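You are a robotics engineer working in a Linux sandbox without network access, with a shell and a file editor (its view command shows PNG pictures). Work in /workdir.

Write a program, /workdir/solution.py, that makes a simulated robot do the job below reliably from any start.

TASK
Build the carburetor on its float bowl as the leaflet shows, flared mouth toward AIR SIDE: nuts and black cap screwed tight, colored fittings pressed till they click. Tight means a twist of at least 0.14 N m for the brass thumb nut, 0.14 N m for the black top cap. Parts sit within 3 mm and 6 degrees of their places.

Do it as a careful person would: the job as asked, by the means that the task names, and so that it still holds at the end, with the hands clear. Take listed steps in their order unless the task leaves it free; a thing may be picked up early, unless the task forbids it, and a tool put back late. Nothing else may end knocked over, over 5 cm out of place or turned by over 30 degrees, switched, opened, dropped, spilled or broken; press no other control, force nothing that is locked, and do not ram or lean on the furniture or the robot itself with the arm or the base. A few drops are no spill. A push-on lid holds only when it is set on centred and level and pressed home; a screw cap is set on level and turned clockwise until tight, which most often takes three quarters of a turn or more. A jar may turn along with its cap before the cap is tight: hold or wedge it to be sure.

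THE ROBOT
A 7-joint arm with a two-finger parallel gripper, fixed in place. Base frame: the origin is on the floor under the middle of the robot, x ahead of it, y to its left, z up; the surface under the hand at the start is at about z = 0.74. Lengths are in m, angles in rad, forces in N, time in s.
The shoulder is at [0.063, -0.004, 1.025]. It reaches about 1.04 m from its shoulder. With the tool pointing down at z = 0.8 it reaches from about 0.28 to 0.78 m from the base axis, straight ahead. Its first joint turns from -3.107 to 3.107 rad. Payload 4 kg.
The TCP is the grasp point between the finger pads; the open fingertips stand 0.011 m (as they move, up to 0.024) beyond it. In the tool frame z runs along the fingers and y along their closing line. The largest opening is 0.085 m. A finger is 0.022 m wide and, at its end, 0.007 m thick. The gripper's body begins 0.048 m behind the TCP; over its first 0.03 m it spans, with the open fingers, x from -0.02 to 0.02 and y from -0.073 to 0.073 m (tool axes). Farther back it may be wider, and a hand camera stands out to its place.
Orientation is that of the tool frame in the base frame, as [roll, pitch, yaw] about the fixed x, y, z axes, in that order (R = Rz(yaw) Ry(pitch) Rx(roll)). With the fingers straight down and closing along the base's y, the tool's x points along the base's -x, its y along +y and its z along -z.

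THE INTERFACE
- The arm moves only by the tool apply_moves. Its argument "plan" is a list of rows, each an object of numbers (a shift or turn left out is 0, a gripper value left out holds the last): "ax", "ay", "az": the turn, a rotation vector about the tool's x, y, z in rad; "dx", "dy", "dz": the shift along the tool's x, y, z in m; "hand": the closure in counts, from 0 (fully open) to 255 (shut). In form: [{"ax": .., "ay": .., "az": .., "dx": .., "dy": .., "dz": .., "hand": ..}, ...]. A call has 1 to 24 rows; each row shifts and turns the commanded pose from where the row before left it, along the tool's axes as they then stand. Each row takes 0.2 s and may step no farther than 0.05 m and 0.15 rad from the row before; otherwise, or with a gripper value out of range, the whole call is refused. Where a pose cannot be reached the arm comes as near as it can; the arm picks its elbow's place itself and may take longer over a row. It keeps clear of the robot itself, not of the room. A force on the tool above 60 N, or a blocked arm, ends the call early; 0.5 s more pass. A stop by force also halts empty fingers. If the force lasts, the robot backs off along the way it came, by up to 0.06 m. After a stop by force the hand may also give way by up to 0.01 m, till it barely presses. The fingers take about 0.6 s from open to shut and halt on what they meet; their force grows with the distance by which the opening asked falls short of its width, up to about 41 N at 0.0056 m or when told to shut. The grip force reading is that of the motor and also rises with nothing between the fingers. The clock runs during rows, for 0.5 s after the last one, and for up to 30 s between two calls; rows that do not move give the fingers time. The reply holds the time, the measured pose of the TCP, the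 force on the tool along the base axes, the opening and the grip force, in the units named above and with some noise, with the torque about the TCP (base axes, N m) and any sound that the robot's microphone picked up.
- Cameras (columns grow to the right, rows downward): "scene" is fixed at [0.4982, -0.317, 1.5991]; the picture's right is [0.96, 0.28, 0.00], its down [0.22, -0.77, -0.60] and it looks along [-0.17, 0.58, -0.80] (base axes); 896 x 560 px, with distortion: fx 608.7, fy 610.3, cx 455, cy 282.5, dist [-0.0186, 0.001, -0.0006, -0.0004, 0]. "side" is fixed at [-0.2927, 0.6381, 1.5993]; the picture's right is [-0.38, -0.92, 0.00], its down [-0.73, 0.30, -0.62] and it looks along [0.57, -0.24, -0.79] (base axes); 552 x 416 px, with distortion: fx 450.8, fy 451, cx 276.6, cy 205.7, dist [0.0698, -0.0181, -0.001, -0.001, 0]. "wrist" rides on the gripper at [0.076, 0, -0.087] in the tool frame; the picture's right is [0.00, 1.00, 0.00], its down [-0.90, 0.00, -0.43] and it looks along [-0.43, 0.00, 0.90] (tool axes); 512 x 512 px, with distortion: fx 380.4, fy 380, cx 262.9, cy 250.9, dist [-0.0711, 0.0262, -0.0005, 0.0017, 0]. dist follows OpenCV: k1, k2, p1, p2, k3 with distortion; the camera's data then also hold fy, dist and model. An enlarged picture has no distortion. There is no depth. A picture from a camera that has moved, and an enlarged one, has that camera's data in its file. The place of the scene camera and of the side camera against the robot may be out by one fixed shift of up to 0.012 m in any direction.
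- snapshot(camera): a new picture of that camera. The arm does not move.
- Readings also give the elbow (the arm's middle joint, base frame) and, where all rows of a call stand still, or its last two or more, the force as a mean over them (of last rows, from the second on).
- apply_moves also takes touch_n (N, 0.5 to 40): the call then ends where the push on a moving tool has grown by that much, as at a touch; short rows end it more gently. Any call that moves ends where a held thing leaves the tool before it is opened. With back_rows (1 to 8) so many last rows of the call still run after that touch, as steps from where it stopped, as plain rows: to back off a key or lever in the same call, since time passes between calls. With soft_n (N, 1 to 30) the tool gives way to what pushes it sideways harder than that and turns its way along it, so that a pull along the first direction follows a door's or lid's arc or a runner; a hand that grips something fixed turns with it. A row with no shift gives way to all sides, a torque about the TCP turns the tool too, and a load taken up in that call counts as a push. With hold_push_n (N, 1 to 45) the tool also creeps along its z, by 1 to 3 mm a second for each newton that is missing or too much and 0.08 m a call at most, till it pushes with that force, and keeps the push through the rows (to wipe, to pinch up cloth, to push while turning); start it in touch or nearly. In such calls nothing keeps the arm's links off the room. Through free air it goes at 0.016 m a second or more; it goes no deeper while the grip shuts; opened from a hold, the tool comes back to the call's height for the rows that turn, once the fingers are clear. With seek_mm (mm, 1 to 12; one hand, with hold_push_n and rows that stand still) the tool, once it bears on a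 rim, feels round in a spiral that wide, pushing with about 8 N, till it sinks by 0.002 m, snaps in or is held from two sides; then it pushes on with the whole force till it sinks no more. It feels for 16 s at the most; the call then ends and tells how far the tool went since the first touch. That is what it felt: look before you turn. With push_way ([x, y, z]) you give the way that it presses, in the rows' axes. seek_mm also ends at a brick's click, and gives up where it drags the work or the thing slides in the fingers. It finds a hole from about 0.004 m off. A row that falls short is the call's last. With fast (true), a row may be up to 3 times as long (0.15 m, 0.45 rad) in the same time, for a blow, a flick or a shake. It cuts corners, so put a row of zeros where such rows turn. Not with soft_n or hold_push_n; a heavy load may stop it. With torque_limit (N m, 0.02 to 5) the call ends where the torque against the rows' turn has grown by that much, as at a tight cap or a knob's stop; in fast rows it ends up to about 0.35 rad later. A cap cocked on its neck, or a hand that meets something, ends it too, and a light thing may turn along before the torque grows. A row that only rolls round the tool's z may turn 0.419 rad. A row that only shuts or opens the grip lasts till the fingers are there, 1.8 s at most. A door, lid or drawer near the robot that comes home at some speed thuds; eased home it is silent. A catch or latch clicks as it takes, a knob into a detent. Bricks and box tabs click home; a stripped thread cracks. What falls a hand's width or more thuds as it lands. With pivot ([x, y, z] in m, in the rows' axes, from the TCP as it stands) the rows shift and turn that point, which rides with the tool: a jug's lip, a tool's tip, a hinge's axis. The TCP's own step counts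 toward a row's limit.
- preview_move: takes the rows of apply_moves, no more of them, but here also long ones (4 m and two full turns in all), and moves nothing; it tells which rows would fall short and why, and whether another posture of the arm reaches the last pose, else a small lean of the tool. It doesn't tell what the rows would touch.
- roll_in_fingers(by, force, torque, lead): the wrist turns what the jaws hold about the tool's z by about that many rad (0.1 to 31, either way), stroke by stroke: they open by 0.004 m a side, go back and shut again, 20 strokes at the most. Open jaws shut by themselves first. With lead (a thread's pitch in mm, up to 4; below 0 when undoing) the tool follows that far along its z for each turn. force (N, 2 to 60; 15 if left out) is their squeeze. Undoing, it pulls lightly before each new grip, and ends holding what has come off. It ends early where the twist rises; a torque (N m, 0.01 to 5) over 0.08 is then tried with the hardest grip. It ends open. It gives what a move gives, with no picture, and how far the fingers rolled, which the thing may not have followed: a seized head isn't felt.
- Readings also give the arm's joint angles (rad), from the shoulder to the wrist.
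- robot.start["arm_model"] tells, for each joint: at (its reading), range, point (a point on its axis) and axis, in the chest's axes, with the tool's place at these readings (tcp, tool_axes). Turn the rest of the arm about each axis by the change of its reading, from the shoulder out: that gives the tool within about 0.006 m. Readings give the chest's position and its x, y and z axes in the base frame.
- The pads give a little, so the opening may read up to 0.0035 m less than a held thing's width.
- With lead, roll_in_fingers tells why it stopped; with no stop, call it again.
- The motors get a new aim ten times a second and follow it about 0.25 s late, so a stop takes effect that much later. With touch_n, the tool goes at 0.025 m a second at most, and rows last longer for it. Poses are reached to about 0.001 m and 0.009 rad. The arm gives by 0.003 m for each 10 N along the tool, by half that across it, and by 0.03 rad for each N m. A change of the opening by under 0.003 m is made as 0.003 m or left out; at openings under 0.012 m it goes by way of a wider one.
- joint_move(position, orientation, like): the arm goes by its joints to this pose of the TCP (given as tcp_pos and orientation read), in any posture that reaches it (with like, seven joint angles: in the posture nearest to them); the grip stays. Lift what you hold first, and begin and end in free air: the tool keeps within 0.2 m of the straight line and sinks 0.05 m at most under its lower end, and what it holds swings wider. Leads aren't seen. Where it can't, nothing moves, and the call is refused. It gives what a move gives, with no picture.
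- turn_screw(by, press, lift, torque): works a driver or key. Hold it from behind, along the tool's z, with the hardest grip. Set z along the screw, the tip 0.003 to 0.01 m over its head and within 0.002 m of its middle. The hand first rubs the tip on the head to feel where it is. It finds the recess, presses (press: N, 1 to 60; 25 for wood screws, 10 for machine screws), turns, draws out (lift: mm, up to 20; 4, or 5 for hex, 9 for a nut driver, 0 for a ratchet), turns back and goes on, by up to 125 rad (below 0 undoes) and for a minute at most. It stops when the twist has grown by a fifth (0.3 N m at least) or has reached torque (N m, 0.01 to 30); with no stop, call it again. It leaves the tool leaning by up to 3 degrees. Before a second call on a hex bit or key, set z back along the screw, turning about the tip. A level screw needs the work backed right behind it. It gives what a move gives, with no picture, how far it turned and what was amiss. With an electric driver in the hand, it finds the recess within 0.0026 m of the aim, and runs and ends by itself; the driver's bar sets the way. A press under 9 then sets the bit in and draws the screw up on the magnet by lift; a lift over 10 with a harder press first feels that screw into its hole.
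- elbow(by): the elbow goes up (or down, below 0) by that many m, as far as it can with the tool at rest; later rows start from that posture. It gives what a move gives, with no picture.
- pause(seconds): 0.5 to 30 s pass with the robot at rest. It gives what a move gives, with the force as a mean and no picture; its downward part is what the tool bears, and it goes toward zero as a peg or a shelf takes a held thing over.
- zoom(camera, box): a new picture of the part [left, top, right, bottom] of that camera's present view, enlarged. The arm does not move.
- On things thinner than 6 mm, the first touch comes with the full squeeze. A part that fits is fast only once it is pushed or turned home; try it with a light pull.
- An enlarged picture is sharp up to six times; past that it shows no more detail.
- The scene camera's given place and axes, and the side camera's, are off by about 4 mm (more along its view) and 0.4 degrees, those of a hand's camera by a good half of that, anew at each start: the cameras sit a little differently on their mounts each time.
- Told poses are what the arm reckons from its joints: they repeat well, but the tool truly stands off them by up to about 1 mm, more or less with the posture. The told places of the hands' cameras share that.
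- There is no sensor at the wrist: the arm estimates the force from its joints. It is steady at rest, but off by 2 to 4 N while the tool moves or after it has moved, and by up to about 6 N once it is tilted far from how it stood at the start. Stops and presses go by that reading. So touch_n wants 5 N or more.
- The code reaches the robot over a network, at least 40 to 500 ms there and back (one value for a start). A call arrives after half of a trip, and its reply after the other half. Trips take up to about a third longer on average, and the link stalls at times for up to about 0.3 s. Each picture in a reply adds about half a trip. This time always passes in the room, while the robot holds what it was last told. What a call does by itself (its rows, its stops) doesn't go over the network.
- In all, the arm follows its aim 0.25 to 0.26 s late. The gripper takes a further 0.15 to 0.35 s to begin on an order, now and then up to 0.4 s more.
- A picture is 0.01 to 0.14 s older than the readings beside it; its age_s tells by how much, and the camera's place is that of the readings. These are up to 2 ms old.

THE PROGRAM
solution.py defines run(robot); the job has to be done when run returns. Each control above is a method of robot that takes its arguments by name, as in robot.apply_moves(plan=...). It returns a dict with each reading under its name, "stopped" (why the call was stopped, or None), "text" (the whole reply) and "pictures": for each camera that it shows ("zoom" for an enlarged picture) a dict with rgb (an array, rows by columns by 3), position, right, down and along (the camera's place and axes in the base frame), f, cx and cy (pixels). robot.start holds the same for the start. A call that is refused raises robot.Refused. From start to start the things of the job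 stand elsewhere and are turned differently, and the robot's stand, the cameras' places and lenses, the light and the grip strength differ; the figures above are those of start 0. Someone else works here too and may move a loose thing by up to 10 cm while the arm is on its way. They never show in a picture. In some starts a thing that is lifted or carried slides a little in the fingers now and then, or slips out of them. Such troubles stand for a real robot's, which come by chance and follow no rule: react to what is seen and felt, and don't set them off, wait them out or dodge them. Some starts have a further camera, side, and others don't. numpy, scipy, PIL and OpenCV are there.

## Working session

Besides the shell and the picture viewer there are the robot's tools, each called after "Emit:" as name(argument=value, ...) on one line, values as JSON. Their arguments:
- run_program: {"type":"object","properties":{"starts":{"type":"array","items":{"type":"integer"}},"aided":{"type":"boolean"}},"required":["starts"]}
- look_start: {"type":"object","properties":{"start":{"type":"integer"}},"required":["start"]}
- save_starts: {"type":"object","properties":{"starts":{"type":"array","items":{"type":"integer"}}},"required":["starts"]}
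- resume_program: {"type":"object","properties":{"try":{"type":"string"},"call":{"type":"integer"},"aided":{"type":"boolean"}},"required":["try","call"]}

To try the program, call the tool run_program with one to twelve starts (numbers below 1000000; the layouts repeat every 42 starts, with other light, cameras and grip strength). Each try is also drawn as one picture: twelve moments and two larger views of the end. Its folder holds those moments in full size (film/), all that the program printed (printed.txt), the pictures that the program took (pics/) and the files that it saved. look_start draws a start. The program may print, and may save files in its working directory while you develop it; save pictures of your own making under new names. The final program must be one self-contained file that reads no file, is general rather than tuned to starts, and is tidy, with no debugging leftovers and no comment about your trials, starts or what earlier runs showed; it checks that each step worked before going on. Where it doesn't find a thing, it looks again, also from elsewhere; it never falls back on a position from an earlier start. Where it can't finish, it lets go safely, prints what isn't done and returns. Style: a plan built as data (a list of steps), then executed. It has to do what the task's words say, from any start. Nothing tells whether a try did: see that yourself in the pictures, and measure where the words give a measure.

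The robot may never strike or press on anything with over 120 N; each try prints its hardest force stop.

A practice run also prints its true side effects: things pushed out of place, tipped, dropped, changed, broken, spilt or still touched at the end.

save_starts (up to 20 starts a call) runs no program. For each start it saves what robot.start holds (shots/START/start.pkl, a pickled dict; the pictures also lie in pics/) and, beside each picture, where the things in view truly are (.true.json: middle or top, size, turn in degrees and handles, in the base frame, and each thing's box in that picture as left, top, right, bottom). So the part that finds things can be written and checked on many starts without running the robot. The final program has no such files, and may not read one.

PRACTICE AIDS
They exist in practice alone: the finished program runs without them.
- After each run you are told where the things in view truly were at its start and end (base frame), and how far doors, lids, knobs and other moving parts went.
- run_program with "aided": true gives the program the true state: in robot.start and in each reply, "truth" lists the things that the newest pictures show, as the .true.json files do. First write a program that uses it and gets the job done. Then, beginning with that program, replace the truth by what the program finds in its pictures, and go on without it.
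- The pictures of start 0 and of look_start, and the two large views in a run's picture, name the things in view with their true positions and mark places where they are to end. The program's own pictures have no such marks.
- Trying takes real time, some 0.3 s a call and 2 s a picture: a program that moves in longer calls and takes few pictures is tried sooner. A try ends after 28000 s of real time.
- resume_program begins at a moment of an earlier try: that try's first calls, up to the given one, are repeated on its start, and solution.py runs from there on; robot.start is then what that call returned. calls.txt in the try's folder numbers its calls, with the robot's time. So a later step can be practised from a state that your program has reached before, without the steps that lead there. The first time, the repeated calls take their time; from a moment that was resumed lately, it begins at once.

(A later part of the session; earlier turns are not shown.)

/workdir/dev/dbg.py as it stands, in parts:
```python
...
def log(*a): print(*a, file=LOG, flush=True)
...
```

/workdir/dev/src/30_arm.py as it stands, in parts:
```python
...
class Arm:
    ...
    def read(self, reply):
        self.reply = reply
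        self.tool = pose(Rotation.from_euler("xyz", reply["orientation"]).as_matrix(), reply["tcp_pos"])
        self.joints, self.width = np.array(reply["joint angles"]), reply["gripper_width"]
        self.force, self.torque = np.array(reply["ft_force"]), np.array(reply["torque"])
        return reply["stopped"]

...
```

```bash
cd /workdir; grep -v "^  \|height\|confirm\|# off" runs/022_start0/log.txt | cut -c1-170 | tail -n +20; tail -5 runs/022_start0/log.txt
```

```text
# onto 1.00 [-0.2  0.1  0.1]
# over 6.09
# idle 0.10
# twist 0.05
# twist 0.03
# twist 0.01
# twist 0.00
# twist 0.13
# twist 0.09
# twist 0.07
# twist 0.10
# twist 0.10
# twist 0.11
# twist 0.11
# twist 0.10
# twist 0.18
# twist 0.14
# twist 0.13
# twist 0.17
# twist 0.29
# check 0.99 [0.2 0.3 0.3 1.  0.4 0. ]
# truth brass thumb nut [-63.6   0.7] z [60, 90] tilt 0
# truth brass thumb nut [64.4 -0.3] z [60, 90] tilt 0
== 6 white inlet in the side boss call 830 cpu 12 wall 1557
# examine white fuel inlet [(0.74, 0.99, 1.0), (0.1, 0.17, 0.0), (0.41, 0.54, 1.0), (0.22, 0.4, -0.0)]
# grasp (14, 0, 16.0, 0, 0)
# hold 0.95 [ 0.1 -0.1  0.1  0.1 -0.1 -0. ]
# hold 1.00 [ 0.  -0.   0.   0.1  0.1  0. ]
# onto 0.92 [-0.2 -0.  -0.1]
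# hold 0.93 [-0.1  0.   0.   0.2  0.5 -0. ]
# onto 0.90 [-0.1  0.2 -0.1]
# over 1.21
# pressed 1.31 [-1.5  1.4  2.3]
# pressed 1.21 [-1.8  1.   4.2]
# pressed 1.21 [-2.5  0.2  7.4]
# pressed 1.21 [-3.   0.9  8.8]
# pressed 1.11 [-3.7  0.3 12.1]
# pressed 1.11 [-4.2 -0.1 13.8]
# pressed 1.01 [-4.9 -0.9 17. ]
# pressed 1.01 [-5.2 -1.3 18.6]
# pressed -0.39 [-4.8 -0.4 18.3]
# pressed -2.19 [-5.8 -1.  18.8]
# check 0.98 [ 0.  -0.5  1.2 -0.  -0.  -0. ]
# truth white fuel inlet [ 28.3 -19.3] z [91, 127] tilt 0
== 7 blue choke in the rear boss call 868 cpu 14 wall 1643
# examine blue choke plunger [(0.85, 0.99, -0.0), (0.85, 0.99, -0.0), (0.07, 0.25, -1.0), (0.06, 0.41, -0.0), (0.06, 0.4, -0.0)]
# grasp (16, 90, 12.5, 4, 0)
# hold 0.90 [-0.1 -0.  -0.  -0.  -0.5  0.1]
# hold 0.93 [ 0.  -0.  -0.  -0.   0.   0.1]
# hold 0.92 [ 0.   0.  -0.  -0.   0.1  0.1]
# over 0.03
# examine blue choke plunger [(0.81, 0.94, -0.0), (0.81, 0.94, -0.0), (0.15, 0.38, -1.0), (0.04, 0.31, -0.0), (0.04, 0.3, -0.0)]
# grasp (16, -45, 14.0, -1.2, 0)
# hold 0.54 [ 2.  -0.1  0.  -0.  -3.7 -0. ]
# hold 0.96 [-0.2 -0.  -0.1 -0.   0.7 -0. ]
# onto 0.96 [-0.  -0.1  0. ]
# hold 0.96 [ 0.1 -0.  -0.1 -0.   0.1 -0. ]
# onto 0.00 [ 0.  0. -0.]
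# over 3.90
# examine blue choke plunger [(0.83, 0.93, 1.0), (0.29, 0.47, -0.0), (0.1, 0.33, -1.0), (0.82, 0.92, 1.0), (0.08, 0.31, -0.0)]
# grasp (16, 0, 14.0, 0, 0)
# hold 0.61 [-0.7 -0.1 -0.2 -0.   1.2  0. ]
# hold 0.80 [ 0.2 -0.1 -0.2 -0.  -0.3  0. ]
# onto 0.85 [0.  0.1 0.1]
# hold 0.79 [ 0.1 -0.1 -0.1 -0.1  0.1  0. ]
# onto 0.86 [-0.1 -0.   0. ]
# over 1.34
# pressed 1.23 [-1.3  0.7  3.5]
# pressed 1.13 [-1.4  0.3  5.2]
# pressed 1.03 [-0.9 -0.5  7. ]
# pressed 0.93 [-2.4 -1.7  8.8]
# pressed 0.94 [-1.8  0.3 12. ]
# pressed 0.84 [-2.  -1.  13.8]
# pressed 0.84 [-2.5 -0.7 16.4]
# pressed 0.84 [-3.1 -2.2 18.1]
# pressed 0.74 [-3.6 -1.8 20.7]
# pressed 0.44 [-3.7 -2.  21.6]
# check 0.93 [-0.3  0.3  1.3 -0.2  1.  -0. ]
# truth blue choke plunger [ 0.8 36.6] z [107, 133] tilt 0
== 8 yellow vent in the front boss call 956 cpu 24 wall 1808
# examine yellow vent cap [(0.85, 0.95, 1.0), (0.0, 0.0, 0.1), (0.0, 0.0, -1.0), (0.85, 0.95, 1.0), (0.0, 0.0, 0.1)]
# grasp (17, 0, 15.0, 0, 0)
# hold 0.90 [ 0.  -0.1  0.   0.1  0.1 -0. ]
# hold 0.99 [ 0.1  0.  -0.   0.1 -0.2  0. ]
# onto 0.93 [ 0.1 -0.   0. ]
# hold 0.98 [ 0.1 -0.   0.   0.  -0.2  0. ]
# onto 0.92 [-0.1  0.1  0.1]
# over 0.97
# pressed 0.87 [-1.3 -0.9  2. ]
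# pressed 0.87 [-1.5 -0.4  3.5]
# pressed 0.78 [-2.1 -1.1  6.8]
# pressed 0.78 [-2.5 -1.4  8.6]
# pressed 0.68 [-3.1 -2.3 11.8]
# pressed -0.13 [-4.5 -4.9 12.3]
# pressed -0.13 [-5.3 -5.7 15.9]
# pressed -0.13 [-5.6 -6.1 17.6]
# pressed -0.13 [-6.4 -7.  21. ]
# pressed -0.22 [-6.7 -7.3 22.6]
# check 0.96 [-0.1 -0.6  0.1 -0.8  0.1  0. ]
# truth yellow vent cap [ -0.  -37.6] z [106, 131] tilt 0
== 9 slide in the tower call 995 cpu 26 wall 1889
# examine throttle slide [(0.76, 0.82, 1.0), (0.76, 0.82, 1.0), (0.07, 0.16, 0.0), (0.0, 0.12, 0.0)]
# grasp (32, 0, 47.5, 0, 0)
# hold 0.98 [ 0.4 -0.2 -0.1 -0.1 -0.7 -0. ]
# hold 0.98 [ 0.  -0.   0.   0.1 -0.   0. ]
# onto 0.82 [ 0.1 -0.   0.1]
# hold 0.97 [-0.1  0.   0.2  0.2 -0.2  0. ]
# onto 0.79 [-0.  0.  0.]
# over 20.95
# check 0.00 [0. 0. 0. 0. 0. 0.]
# truth throttle slide [0.  0.5] z [67, 125] tilt 0
== 10 needle in the slide call 1024 cpu 30 wall 1933
# examine jet needle [(0.6, 0.99, 1.0), (0.0, 0.0, 0.1), (0.43, 0.72, 1.0), (0.0, 0.0, 0.1)]
# grasp (10, 0, 57.0, 0, 0)
# hold 0.84 [-0.3  0.  -0.  -0.   0.  -0. ]
# hold 0.92 [ 0.1 -0.3  0.  -0.3 -0.3 -0. ]
# onto 0.87 [ 0.1 -0.   0.1]
# hold 0.94 [ 0.1 -0.2  0.  -0.3 -0.3 -0. ]
# onto 0.86 [-0.   0.1 -0.1]
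# over 9.33
# check 0.00 [0. 0. 0. 0. 0. 0.]
# truth brass jet needle [-0.7  1.3] z [65, 131] tilt 0
== 11 spring in the slide call 1053 cpu 32 wall 1979
# truth slide spring [  73.3 -149.5] z [0, 24] tilt 0
Traceback (most recent call last):
<run_path>.Trouble: there is no place to look from

cpu 32 calls 1053 wall 1979 {'joint_move': array([ 70., 191.,   0.]), 'zoom': array([107.,  70., 107.]), 'apply_moves': array([ 512., 1272.,    0.])}
  File "solution.py", line 1349, in views_of
    raise Trouble("there is no place to look from")
<run_path>.Trouble: there is no place to look from

cpu 32 calls 1053 wall 1979 {'joint_move': array([ 70., 191.,   0.]), 'zoom': array([107.,  70., 107.]), 'apply_moves': array([ 512., 1272.,    0.])}
```

```bash
cd /workdir && python3 - <<'EOF'
import re
L=open('runs/022_start0/log.txt').read().split('== 6')[0].split('# idle')[1].split('\n')
row=[]
for l in L:
    m=re.search(r"apply \{'n': 3\} z=([\d.]+) F=\[(.*?)\] tz=(\S+) w=(\S+)",l)
    if m: row.append(m.groups())
    elif 'torque_limit' in l: print(l[:150])
    elif l.startswith('# twist'): print(l, [round(float(r[2])*100) for r in row], row[-1][0], row[-1][1], row[-1][3]); row=[]
    elif l.startswith('# h'): print(l)
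EOF
sed -n '395,425p' runs/022_start0/calls.txt | cut -c1-200
```

```text
  547 apply {'torque_limit': 0.4, 'n': 6} z=100.0 F=[-0.2  2.7 -0.3] tz=0.020 w=21.6 g=40  
# twist 0.05 [12, 11, 10, 9, 14, 5, 18, 24, 28, 22, 14, -6] 100.0 2.1 3.1 0.3 21.6
# height 0.97 [0.  0.  0.6]
  564 apply {'torque_limit': 0.4, 'n': 6} z=99.8 F=[ 1.9  3.6 -1.1] tz=0.160 w=21.6 g=41  
# twist 0.03 [6, 11, 10, 9, 10, 9, 6, 18, 13, 14, 15, 16] 99.8 -0.4  2.8  0.9 21.6
# height 0.97 [ 0.  -0.   0.6]
  581 apply {'torque_limit': 0.4, 'n': 6} z=99.5 F=[ 2.2  2.  -0.6] tz=-0.020 w=21.6 g=41  
# twist 0.01 [4, 4, 5, 14, 7, 5, 5, 12, 8, 14, 15, 18] 99.5  0.5  0.1 -0.6 21.6
# height 0.96 [ 0.2 -0.   0.1]
  598 apply {'torque_limit': 0.4, 'n': 6} z=99.2 F=[-1.1  3.6 -0.1] tz=0.100 w=21.6 g=40  
# twist 0.00 [8, 4, 11, 19, 18, 13, 11, 7, 7, 4, 8, 13] 99.2 -0.1  1.4 -0.8 21.6
# height 0.97 [-0.2 -0.   0.1]
  615 apply {'torque_limit': 0.4, 'n': 6} z=99.3 F=[-0.1  1.3  0.1] tz=0.370 w=22.0 g=40  
# twist 0.13 [24, 32, 33, 12, 21, 26, 24, 22, 25, 20, 31, 12] 99.3  1.   3.1 -0.9 21.6
# height 0.97 [0.1 0.  0.2]
  632 apply {'torque_limit': 0.4, 'n': 6} z=98.8 F=[-0.2  2.1  2. ] tz=0.390 w=22.0 g=41  
# twist 0.09 [26, 13, 16, 22, 29, 22, 14, 19, 13, 22, 22, 13] 98.8 1.  0.7 0.6 22.0
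# height 0.99 [ 0.   0.2 -0.3]
  649 apply {'torque_limit': 0.4, 'n': 6} z=98.2 F=[0.2 3.9 0.3] tz=0.330 w=22.0 g=41  
# twist 0.07 [31, 28, 34, 23, 29, 16, 24, 16, 12, 20, 6, 13] 98.3  1.8  1.5 -0.4 22.0
# height 0.98 [ 0.   0.  -0.3]
  666 apply {'torque_limit': 0.4, 'n': 6} z=98.6 F=[ 0.8  2.2 -0.9] tz=0.340 w=22.0 g=41  
# twist 0.10 [29, 22, 29, 29, 26, 17, 30, 15, 22, 19, 16, 18] 98.5  1.2  0.6 -0.2 22.0
# height 0.97 [-0.2 -0.  -0.1]
  683 apply {'torque_limit': 0.4, 'n': 6} z=98.4 F=[ 0.4  2.3 -0.7] tz=-0.130 w=21.6 g=41 stopped in row 4: the torque grew by the amount asked 
# twist 0.10 [10, 21, 22, 30, 24, 25, 17, 17, 15, 22, 26, 14] 98.1 -0.9  1.2  1.5 22.0
# height 0.98 [0.  0.2 0.1]
  700 apply {'torque_limit': 0.4, 'n': 6} z=98.3 F=[-0.3  2.2  0.5] tz=0.300 w=22.0 g=41  
# twist 0.11 [10, 20, 18, 36, 37, 35, 21, 26, 11, 24, 9, 12, 27] 98.5  1.1  3.2 -0.2 22.0
# height 0.95 [-0.1 -0.1 -0.1]
  717 apply {'torque_limit': 0.4, 'n': 6} z=98.1 F=[ 1.1  2.5 -2.2] tz=0.260 w=22.0 g=41  
# twist 0.11 [19, 31, 20, 29, 32, 17, 26, 30, 14, 22, 9, 18] 98.3  1.7  1.  -0.3 22.0
# height 0.96 [-0.  -0.1 -0.2]
  734 apply {'torque_limit': 0.4, 'n': 6} z=98.2 F=[ 1.   1.9 -0.8] tz=0.310 w=22.0 g=41  
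# twist 0.10 [27, 32, 26, 35, 26, 15, 33, 26, 23, 16, 9, 14] 98.2 1.  2.7 1.1 22.0
# height 0.98 [-0.   0.   0.1]
  751 apply {'torque_limit': 0.4, 'n': 6} z=98.1 F=[0.4 1.4 0.3] tz=0.390 w=22.0 g=41  
# twist 0.18 [34, 16, 40, 38, 31, 35, 33, 26, 27, 26, 23, 21] 98.3 1.8 2.7 0.2 22.0
# height 0.96 [ 0.  -0.1  0.2]
  768 apply {'torque_limit': 0.4, 'n': 6} z=98.5 F=[-0.3  2.1  0.8] tz=0.340 w=22.0 g=42  
# twist 0.14 [20, 29, 28, 28, 43, 24, 21, 23, 27, 20, 26, 9] 98.5  3.2  2.9 -1.8 22.0
# height 0.98 [ 0.1 -0.1  0.2]
  785 apply {'torque_limit': 0.4, 'n': 6} z=98.6 F=[0.7 0.5 0.1] tz=0.260 w=22.0 g=41  
# twist 0.13 [22, 21, 29, 38, 22, 29, 23, 23, 24, 23, 23, 21] 98.6 3.6 2.3 0.2 22.0
# height 0.97 [-0.  -0.1 -0.2]
  802 apply {'torque_limit': 0.4, 'n': 6} z=98.3 F=[-1.1  2.1  0.1] tz=-0.060 w=22.0 g=41 stopped in row 4: the torque grew by the amount asked 
# twist 0.17 [24, 31, 26, 24, 33, 30, 34, 28, 29, 23, 24, 16] 98.0 -1.2  3.3  1.  22.0
# height 0.96 [0.1 0.4 0.1]
  819 apply {'torque_limit': 0.4, 'n': 6} z=99.0 F=[ 0.   2.  -0.6] tz=0.230 w=22.0 g=40  
# twist 0.29 [14, 30, 43, 35, 38] 99.0 -0.1  2.9  0.  22.0
395 873.7 s apply_moves
396 877.1 s apply_moves
397 877.4 s zoom
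398 879.6 s apply_moves
399 880.8 s apply_moves
400 882.8 s apply_moves
401 883.1 s zoom
402 889.3 s apply_moves
403 895.1 s apply_moves
404 896.5 s apply_moves
405 896.8 s zoom
406 898.4 s apply_moves
407 898.7 s zoom
408 899.8 s apply_moves
409 901.0 s apply_moves
410 902.8 s apply_moves
411 904.7 s apply_moves
412 906.2 s joint_move
413 911.1 s joint_move
414 912.3 s joint_move
415 912.6 s zoom
416 921.6 s joint_move
417 921.9 s zoom
418 923.9 s apply_moves
419 929.7 s joint_move
420 930.0 s zoom
421 931.4 s apply_moves
422 934.8 s apply_moves
423 935.1 s zoom
424 937.3 s apply_moves
425 938.5 s apply_moves
```

```bash
cd /workdir && sed -n '/== 8/,/== 11/p' runs/022_start0/log.txt | grep -v "^# \(hold\|onto\|conf\|pressed\)" | cut -c1-150 | sed -n '14,200p'; grep -c -i "click\|sound" runs/022_start0/log.txt
```

```text
  971 joint {} z=198.6 F=[-1.4  0.5 -0.9] tz=-0.010 w=16.7 g=41  
  972 joint {} z=198.6 F=[-0.4  1.9 -1.7] tz=0.070 w=16.7 g=40  
  973 joint {} z=168.7 F=[-2.   0.4 -1. ] tz=0.130 w=16.7 g=41  
  975 apply {'n': 3} z=156.8 F=[-0.7  1.7  1.4] tz=0.220 w=16.7 g=41  
  977 apply {'n': 1} z=155.9 F=[ 0.5  2.9 -0.1] tz=0.130 w=16.7 g=41  
  978 apply {'touch_n': 6, 'n': 10} z=145.6 F=[-1.3  0.1  0.2] tz=0.120 w=16.7 g=41 stopped in row 10: TOUCH 
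# over 0.97
  979 apply {'n': 2} z=145.5 F=[-1.3 -0.9  2. ] tz=0.130 w=16.7 g=41  
  980 apply {'n': 2} z=145.5 F=[-1.5 -0.4  3.5] tz=0.130 w=16.7 g=41  
  981 apply {'n': 2} z=145.4 F=[-2.1 -1.1  6.8] tz=0.120 w=16.7 g=41  
  982 apply {'n': 2} z=145.4 F=[-2.5 -1.4  8.6] tz=0.120 w=16.7 g=41  
  983 apply {'n': 2} z=145.3 F=[-3.1 -2.3 11.8] tz=0.120 w=16.7 g=41  
  984 apply {'n': 2} z=144.5 F=[-4.5 -4.9 12.3] tz=0.200 w=16.4 g=41  {'heard': 'snap'}
  985 apply {'n': 2} z=144.5 F=[-5.3 -5.7 15.9] tz=0.180 w=16.7 g=41  
  986 apply {'n': 2} z=144.5 F=[-5.6 -6.1 17.6] tz=0.170 w=16.7 g=40  
  987 apply {'n': 2} z=144.5 F=[-6.4 -7.  21. ] tz=0.180 w=16.7 g=41  
  988 apply {'n': 2} z=144.4 F=[-6.7 -7.3 22.6] tz=0.170 w=16.7 g=41  
  989 apply {'n': 1} z=144.4 F=[-0.8 -0.7 -0.9] tz=0.160 w=16.7 g=41  
  990 apply {'n': 1, 'hand': 181} z=144.5 F=[-0.9 -0.5 -1.1] tz=0.180 w=24.8 g=0  
  991 apply {'n': 6} z=189.1 F=[-1.1  1.2 -1.8] tz=-0.030 w=25.2 g=0  
  992 joint {} z=205.6 F=[-1.7  1.6 -0.9] tz=-0.090 w=24.8 g=0  
  994 joint {} z=202.8 F=[-1.4  2.2 -0.8] tz=-0.090 w=24.8 g=0  
# check 0.96 [-0.1 -0.6  0.1 -0.8  0.1  0. ]
# truth yellow vent cap [ -0.  -37.6] z [106, 131] tilt 0
== 9 slide in the tower call 995 cpu 26 wall 1889
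  996 joint {} z=133.4 F=[-0.5  1.2  0.1] tz=0.100 w=24.8 g=0  
  998 joint {} z=128.7 F=[-2.1 -0.1 -0.7] tz=0.120 w=24.8 g=0  
# examine throttle slide [(0.76, 0.82, 1.0), (0.76, 0.82, 1.0), (0.07, 0.16, 0.0), (0.0, 0.12, 0.0)]
# grasp (32, 0, 47.5, 0, 0)
  1000 apply {'n': 1, 'hand': 126} z=128.8 F=[-1.4  1.3  0.2] tz=0.010 w=42.8 g=0  
  1001 joint {} z=135.0 F=[-2.6  1.7 -0.3] tz=0.070 w=42.8 g=0  
  1003 apply {'n': 2} z=109.0 F=[-0.7  0.1 -1.3] tz=0.150 w=42.8 g=0  
  1004 apply {'touch_n': 6, 'n': 14} z=69.9 F=[-1.7  0.8  1.2] tz=0.100 w=42.8 g=0  
# off [-0.5  0.  -0. ]
  1006 apply {'n': 1, 'hand': 183} z=70.2 F=[-1.7  0.8  1.2] tz=0.090 w=32.0 g=40  
  1007 apply {'n': 2} z=80.2 F=[-1.9  2.1 -2.1] tz=0.020 w=32.0 g=40  
  1008 apply {'n': 6} z=115.7 F=[-0.8  1.7 -2.2] tz=0.060 w=32.0 g=40  
  1010 joint {} z=230.4 F=[-1.6 -0.7 -1.7] tz=-0.010 w=32.0 g=39  
  1011 joint {} z=230.8 F=[ 0.5 -1.  -1.4] tz=0.010 w=32.0 g=40  
  1012 joint {} z=218.4 F=[-1.7  1.6 -2.3] tz=-0.040 w=32.0 g=41  
  1014 apply {'n': 3} z=207.9 F=[-1.   1.2 -1.2] tz=0.170 w=32.0 g=40  
  1016 apply {'n': 1} z=206.2 F=[-1.2  2.4 -0.6] tz=0.060 w=32.0 g=40  
  1017 apply {'touch_n': 6, 'n': 24} z=169.5 F=[-1.3 -0.4 -1.3] tz=0.100 w=32.0 g=39  
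  1018 apply {'touch_n': 6, 'n': 8} z=158.4 F=[-1.7  0.9  0.1] tz=0.130 w=32.0 g=40  
# over 20.95
  1019 apply {'n': 1, 'hand': 135} z=158.1 F=[-1.3  1.3  1. ] tz=0.130 w=40.0 g=0  
  1020 apply {'n': 6} z=203.5 F=[-1.7  0.9 -1.2] tz=-0.010 w=40.0 g=0  
  1021 joint {} z=215.0 F=[-1.4  2.2  1. ] tz=0.010 w=40.0 g=0  
  1023 joint {} z=210.0 F=[-0.8  0.3 -0.8] tz=0.140 w=40.0 g=0  
# check 0.00 [0. 0. 0. 0. 0. 0.]
# truth throttle slide [0.  0.5] z [67, 125] tilt 0
== 10 needle in the slide call 1024 cpu 30 wall 1933
  1025 joint {} z=142.2 F=[-2.7  2.1  0.3] tz=0.050 w=40.0 g=0  
  1027 joint {} z=137.8 F=[ 0.4  1.6 -1.1] tz=0.090 w=40.0 g=0  
# examine jet needle [(0.6, 0.99, 1.0), (0.0, 0.0, 0.1), (0.43, 0.72, 1.0), (0.0, 0.0, 0.1)]
# grasp (10, 0, 57.0, 0, 0)
  1029 apply {'n': 1, 'hand': 192} z=137.9 F=[ 0.4  1.6 -1.1] tz=0.090 w=21.2 g=0  
  1030 joint {} z=150.3 F=[-1.6  2.  -0.4] tz=0.050 w=21.2 g=0  
  1032 apply {'n': 2} z=125.5 F=[-1.8  1.5  0.8] tz=0.190 w=21.2 g=0  
  1033 apply {'touch_n': 6, 'n': 14} z=85.5 F=[-0.8  0.6 -0.8] tz=0.150 w=21.2 g=0  
# off [-0.1 -0.  -0.2]
  1035 apply {'n': 1, 'hand': 249} z=85.7 F=[-0.7  0.5 -0.5] tz=0.150 w=10.1 g=28  
  1036 apply {'n': 6} z=121.0 F=[-1.8  1.5 -0.4] tz=0.090 w=10.1 g=27  
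  1037 apply {'n': 6} z=155.8 F=[-0.7  1.1 -2.1] tz=0.040 w=10.1 g=27  
  1039 joint {} z=241.0 F=[-0.9  0.2 -1.5] tz=-0.110 w=10.1 g=27  
  1040 joint {} z=240.5 F=[-1.2 -0.9 -0.8] tz=0.030 w=10.1 g=27  
  1041 joint {} z=222.4 F=[-0.2  1.8 -0.8] tz=0.180 w=10.1 g=28  
  1043 apply {'n': 3} z=212.2 F=[-1.1  1.1  0.6] tz=0.160 w=10.1 g=27  
  1045 apply {'n': 1} z=209.4 F=[-1.3  2.8  0.5] tz=-0.010 w=10.1 g=28  
  1046 apply {'touch_n': 6, 'n': 24} z=173.7 F=[-2.   3.2  0. ] tz=0.130 w=10.1 g=28  
  1047 apply {'touch_n': 6, 'n': 11} z=157.0 F=[-3.  -0.6 -0.4] tz=0.110 w=10.1 g=28  
# over 9.33
  1048 apply {'n': 1, 'hand': 201} z=157.1 F=[-2.2  1.5  0.6] tz=0.150 w=18.0 g=0  
  1049 apply {'n': 6} z=201.9 F=[-2.5  1.6 -0.1] tz=0.020 w=18.0 g=0  
  1050 joint {} z=215.9 F=[-1.9  2.5 -1. ] tz=0.100 w=18.0 g=0  
  1052 joint {} z=210.9 F=[-1.3  1.9  0.1] tz=0.120 w=18.0 g=0  
# check 0.00 [0. 0. 0. 0. 0. 0.]
# truth brass jet needle [-0.7  1.3] z [65, 131] tilt 0
== 11 spring in the slide call 1053 cpu 32 wall 1979
0
```

View /workdir/runs/022_start0/film.png

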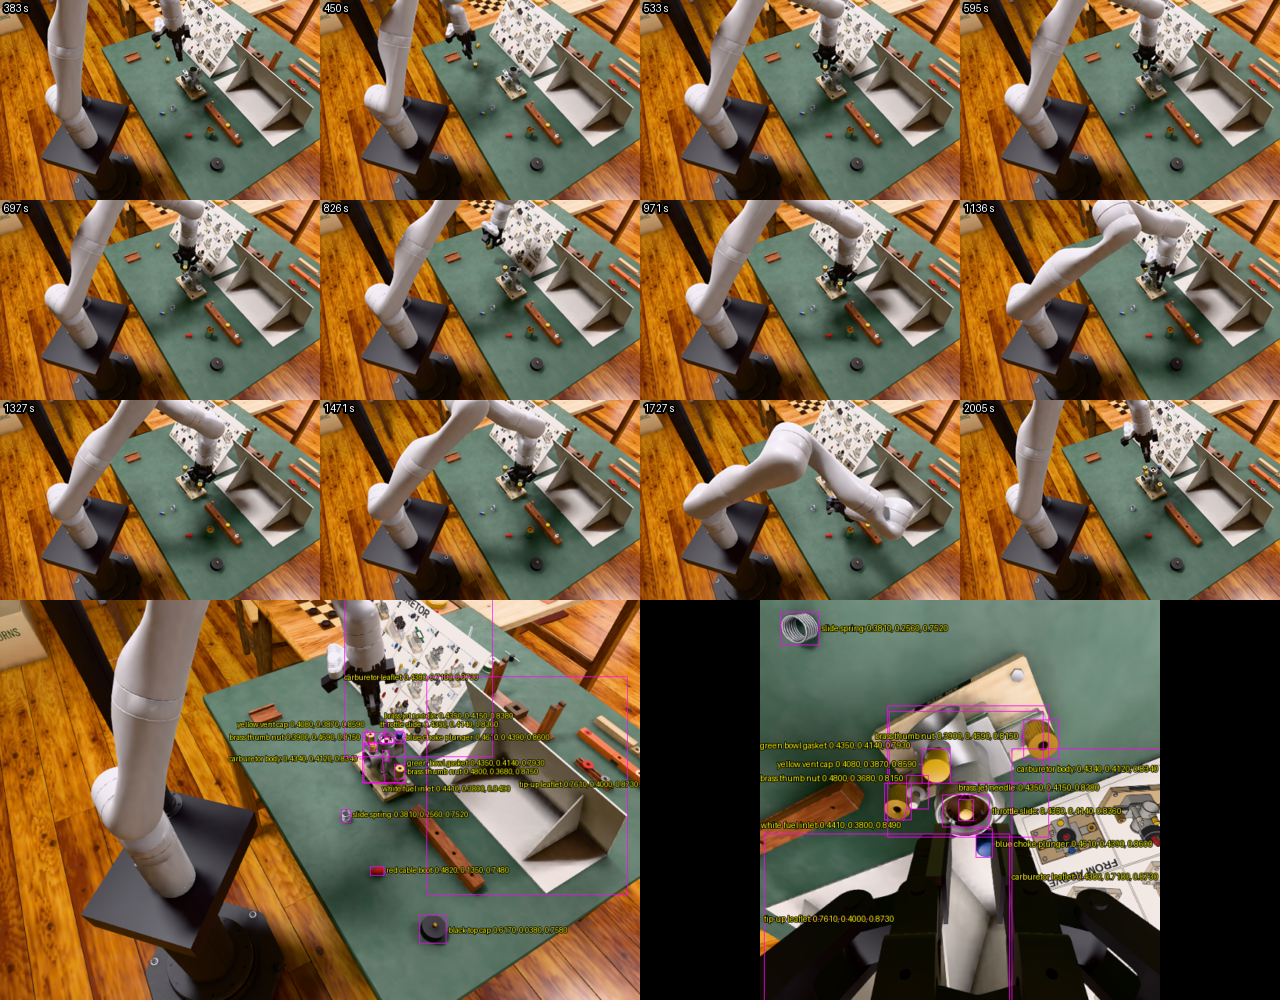

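```bash
cd /workdir && sed -n '438,452p' runs/022_start0/calls.txt | tr '\n' ';'; echo; grep "^  4[34][0-9] \|^  45[0-2] " runs/022_start0/log.txt | tail -14 | cut -c1-120; python3 - <<'EOF'
import collections
L=[l.split() for l in open('/workdir/runs/022_start0/calls.txt') if l[0].isdigit()]
t=[float(l[1]) for l in L]; 
for a,b in ((0,60),(60,154),(830,1053)):
    c=collections.defaultdict(lambda:[0,0])
    for i in range(max(a,1),min(b,len(L))):
        c[L[i][3]][0]+=1; c[L[i][3]][1]+=t[i]-t[i-1]
    print(a,b,{k:(v[0],round(v[1])) for k,v in c.items()})
EOF
ls runs/022_start0/pics | tail -22 | grep png | tr '\n' ' '; cat dev/mont.py
```

```text
438 964.4 s zoom;439 966.7 s apply_moves;440 968.1 s apply_moves;441 970.1 s apply_moves;442 971.5 s apply_moves;443 973.5 s apply_moves;444 974.9 s apply_moves;445 976.9 s apply_moves;446 978.8 s apply_moves;447 980.7 s apply_moves;448 982.1 s apply_moves;449 984.1 s apply_moves;450 985.5 s apply_moves;451 985.8 s zoom;452 988.1 s apply_moves;
  437 apply {'torque_limit': 0.4, 'n': 11} z=104.9 F=[ 1.1 -0.2  2. ] tz=0.100 w=22.0 g=40  
  438 apply {'n': 1, 'hand': 168} z=104.8 F=[-1.3 -0.3 -0.9] tz=0.050 w=28.8 g=0  
  440 apply {'n': 5} z=104.8 F=[-2.6  2.1 -0.3] tz=0.080 w=28.8 g=0  
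  441 apply {'n': 1, 'hand': 255} z=104.6 F=[-1.8  2.1 -0.7] tz=0.120 w=21.6 g=41  
  442 apply {'torque_limit': 0.4, 'n': 6} z=104.5 F=[-1.   0.6  3.1] tz=0.140 w=21.6 g=41  
  443 apply {'n': 1, 'hand': 168} z=102.3 F=[-2.   0.4 -0.8] tz=0.100 w=28.8 g=0  
  444 apply {'n': 5} z=104.0 F=[ 0.   1.5 -0.3] tz=0.130 w=28.8 g=0  
  445 apply {'n': 1, 'hand': 255} z=104.2 F=[-0.1  1.1 -0.9] tz=0.090 w=22.0 g=40  
  446 apply {'torque_limit': 0.4, 'n': 6} z=104.0 F=[1.5 3.  2.3] tz=0.210 w=22.0 g=41  
  447 apply {'n': 1, 'hand': 168} z=103.0 F=[-0.3  1.7 -0.1] tz=0.060 w=28.8 g=0  
  448 apply {'n': 5} z=104.8 F=[-2.   1.3 -0.3] tz=0.090 w=28.8 g=0  
  449 apply {'n': 1, 'hand': 255} z=104.1 F=[-0.1  0.1  1.9] tz=0.120 w=21.6 g=41  
  450 apply {'torque_limit': 0.4, 'n': 6} z=103.9 F=[-0.5  4.4  0.9] tz=0.120 w=21.6 g=41  
  451 apply {'n': 1, 'hand': 168} z=102.7 F=[-1.5  0.9 -0.7] tz=0.140 w=28.8 g=0  
0 60 {'joint_move': (24, 158), 'snapshot': (11, 4), 'apply_moves': (10, 20), 'zoom': (14, 4)}
60 154 {'apply_moves': (36, 73), 'joint_move': (28, 113), 'zoom': (30, 9)}
830 1053 {'zoom': (59, 18), 'joint_move': (49, 208), 'apply_moves': (113, 217)}
964_zoom.png 968_zoom.png 974_zoom.png 976_zoom.png 982_zoom.png 984_zoom.png 987_zoom.png 990_zoom.png 994_zoom.png 997_zoom.png 999_zoom.png import sys,cv2,numpy as np,glob,os
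def mont(files,out,cols=3,size=512):
    ims=[]
    for f in files:
        im=cv2.imread(f) if isinstance(f,str) else f
        s=size/max(im.shape[:2]); 
        im=cv2.resize(im,None,fx=s,fy=s,interpolation=cv2.INTER_AREA if s<1 else cv2.INTER_CUBIC)
        c=np.zeros((size,size,3),np.uint8); c[:im.shape[0],:im.shape[1]]=im[:size,:size]
        if isinstance(f,str): cv2.putText(c,os.path.basename(f)[:3],(4,18),0,0.6,(255,255,255),2)
        ims.append(c)
    while len(ims)%cols: ims.append(ims[0]*0)
    cv2.imwrite(out,np.vstack([np.hstack(ims[i:i+cols]) for i in range(0,len(ims),cols)]))
if __name__=='__main__':
    run=glob.glob('/workdir/runs/%s_*'%sys.argv[1])[0]
    ids=[]
    for t in sys.argv[2].split(','):
        if '-' in t: a,b=t.split('-'); ids+=range(int(a),int(b)+1)
        else: ids.append(int(t))
    fs=[f for i in ids for f in sorted(glob.glob(run+'/pics/%03d_*.png'%i))]
    mont(fs,'/workdir/dev/'+(sys.argv[5] if len(sys.argv)>5 else 'a')+'.png',int(sys.argv[3]) if len(sys.argv)>3 else 3,int(sys.argv[4]) if len(sys.argv)>4 else 512)
```

```bash
cd /workdir && python3 dev/mont.py 022 1036-1100 4 320; ls runs/022_start0/pics | sort -n | tail -24 | grep png | tr '\n' ' '
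```

```text
1079_zoom.png 1086_zoom.png 1088_zoom.png 1090_zoom.png 1092_zoom.png 1095_zoom.png 1098_zoom.png 1102_zoom.png 1106_zoom.png 1108_zoom.png 1115_zoom.png 1117_zoom.png 
```

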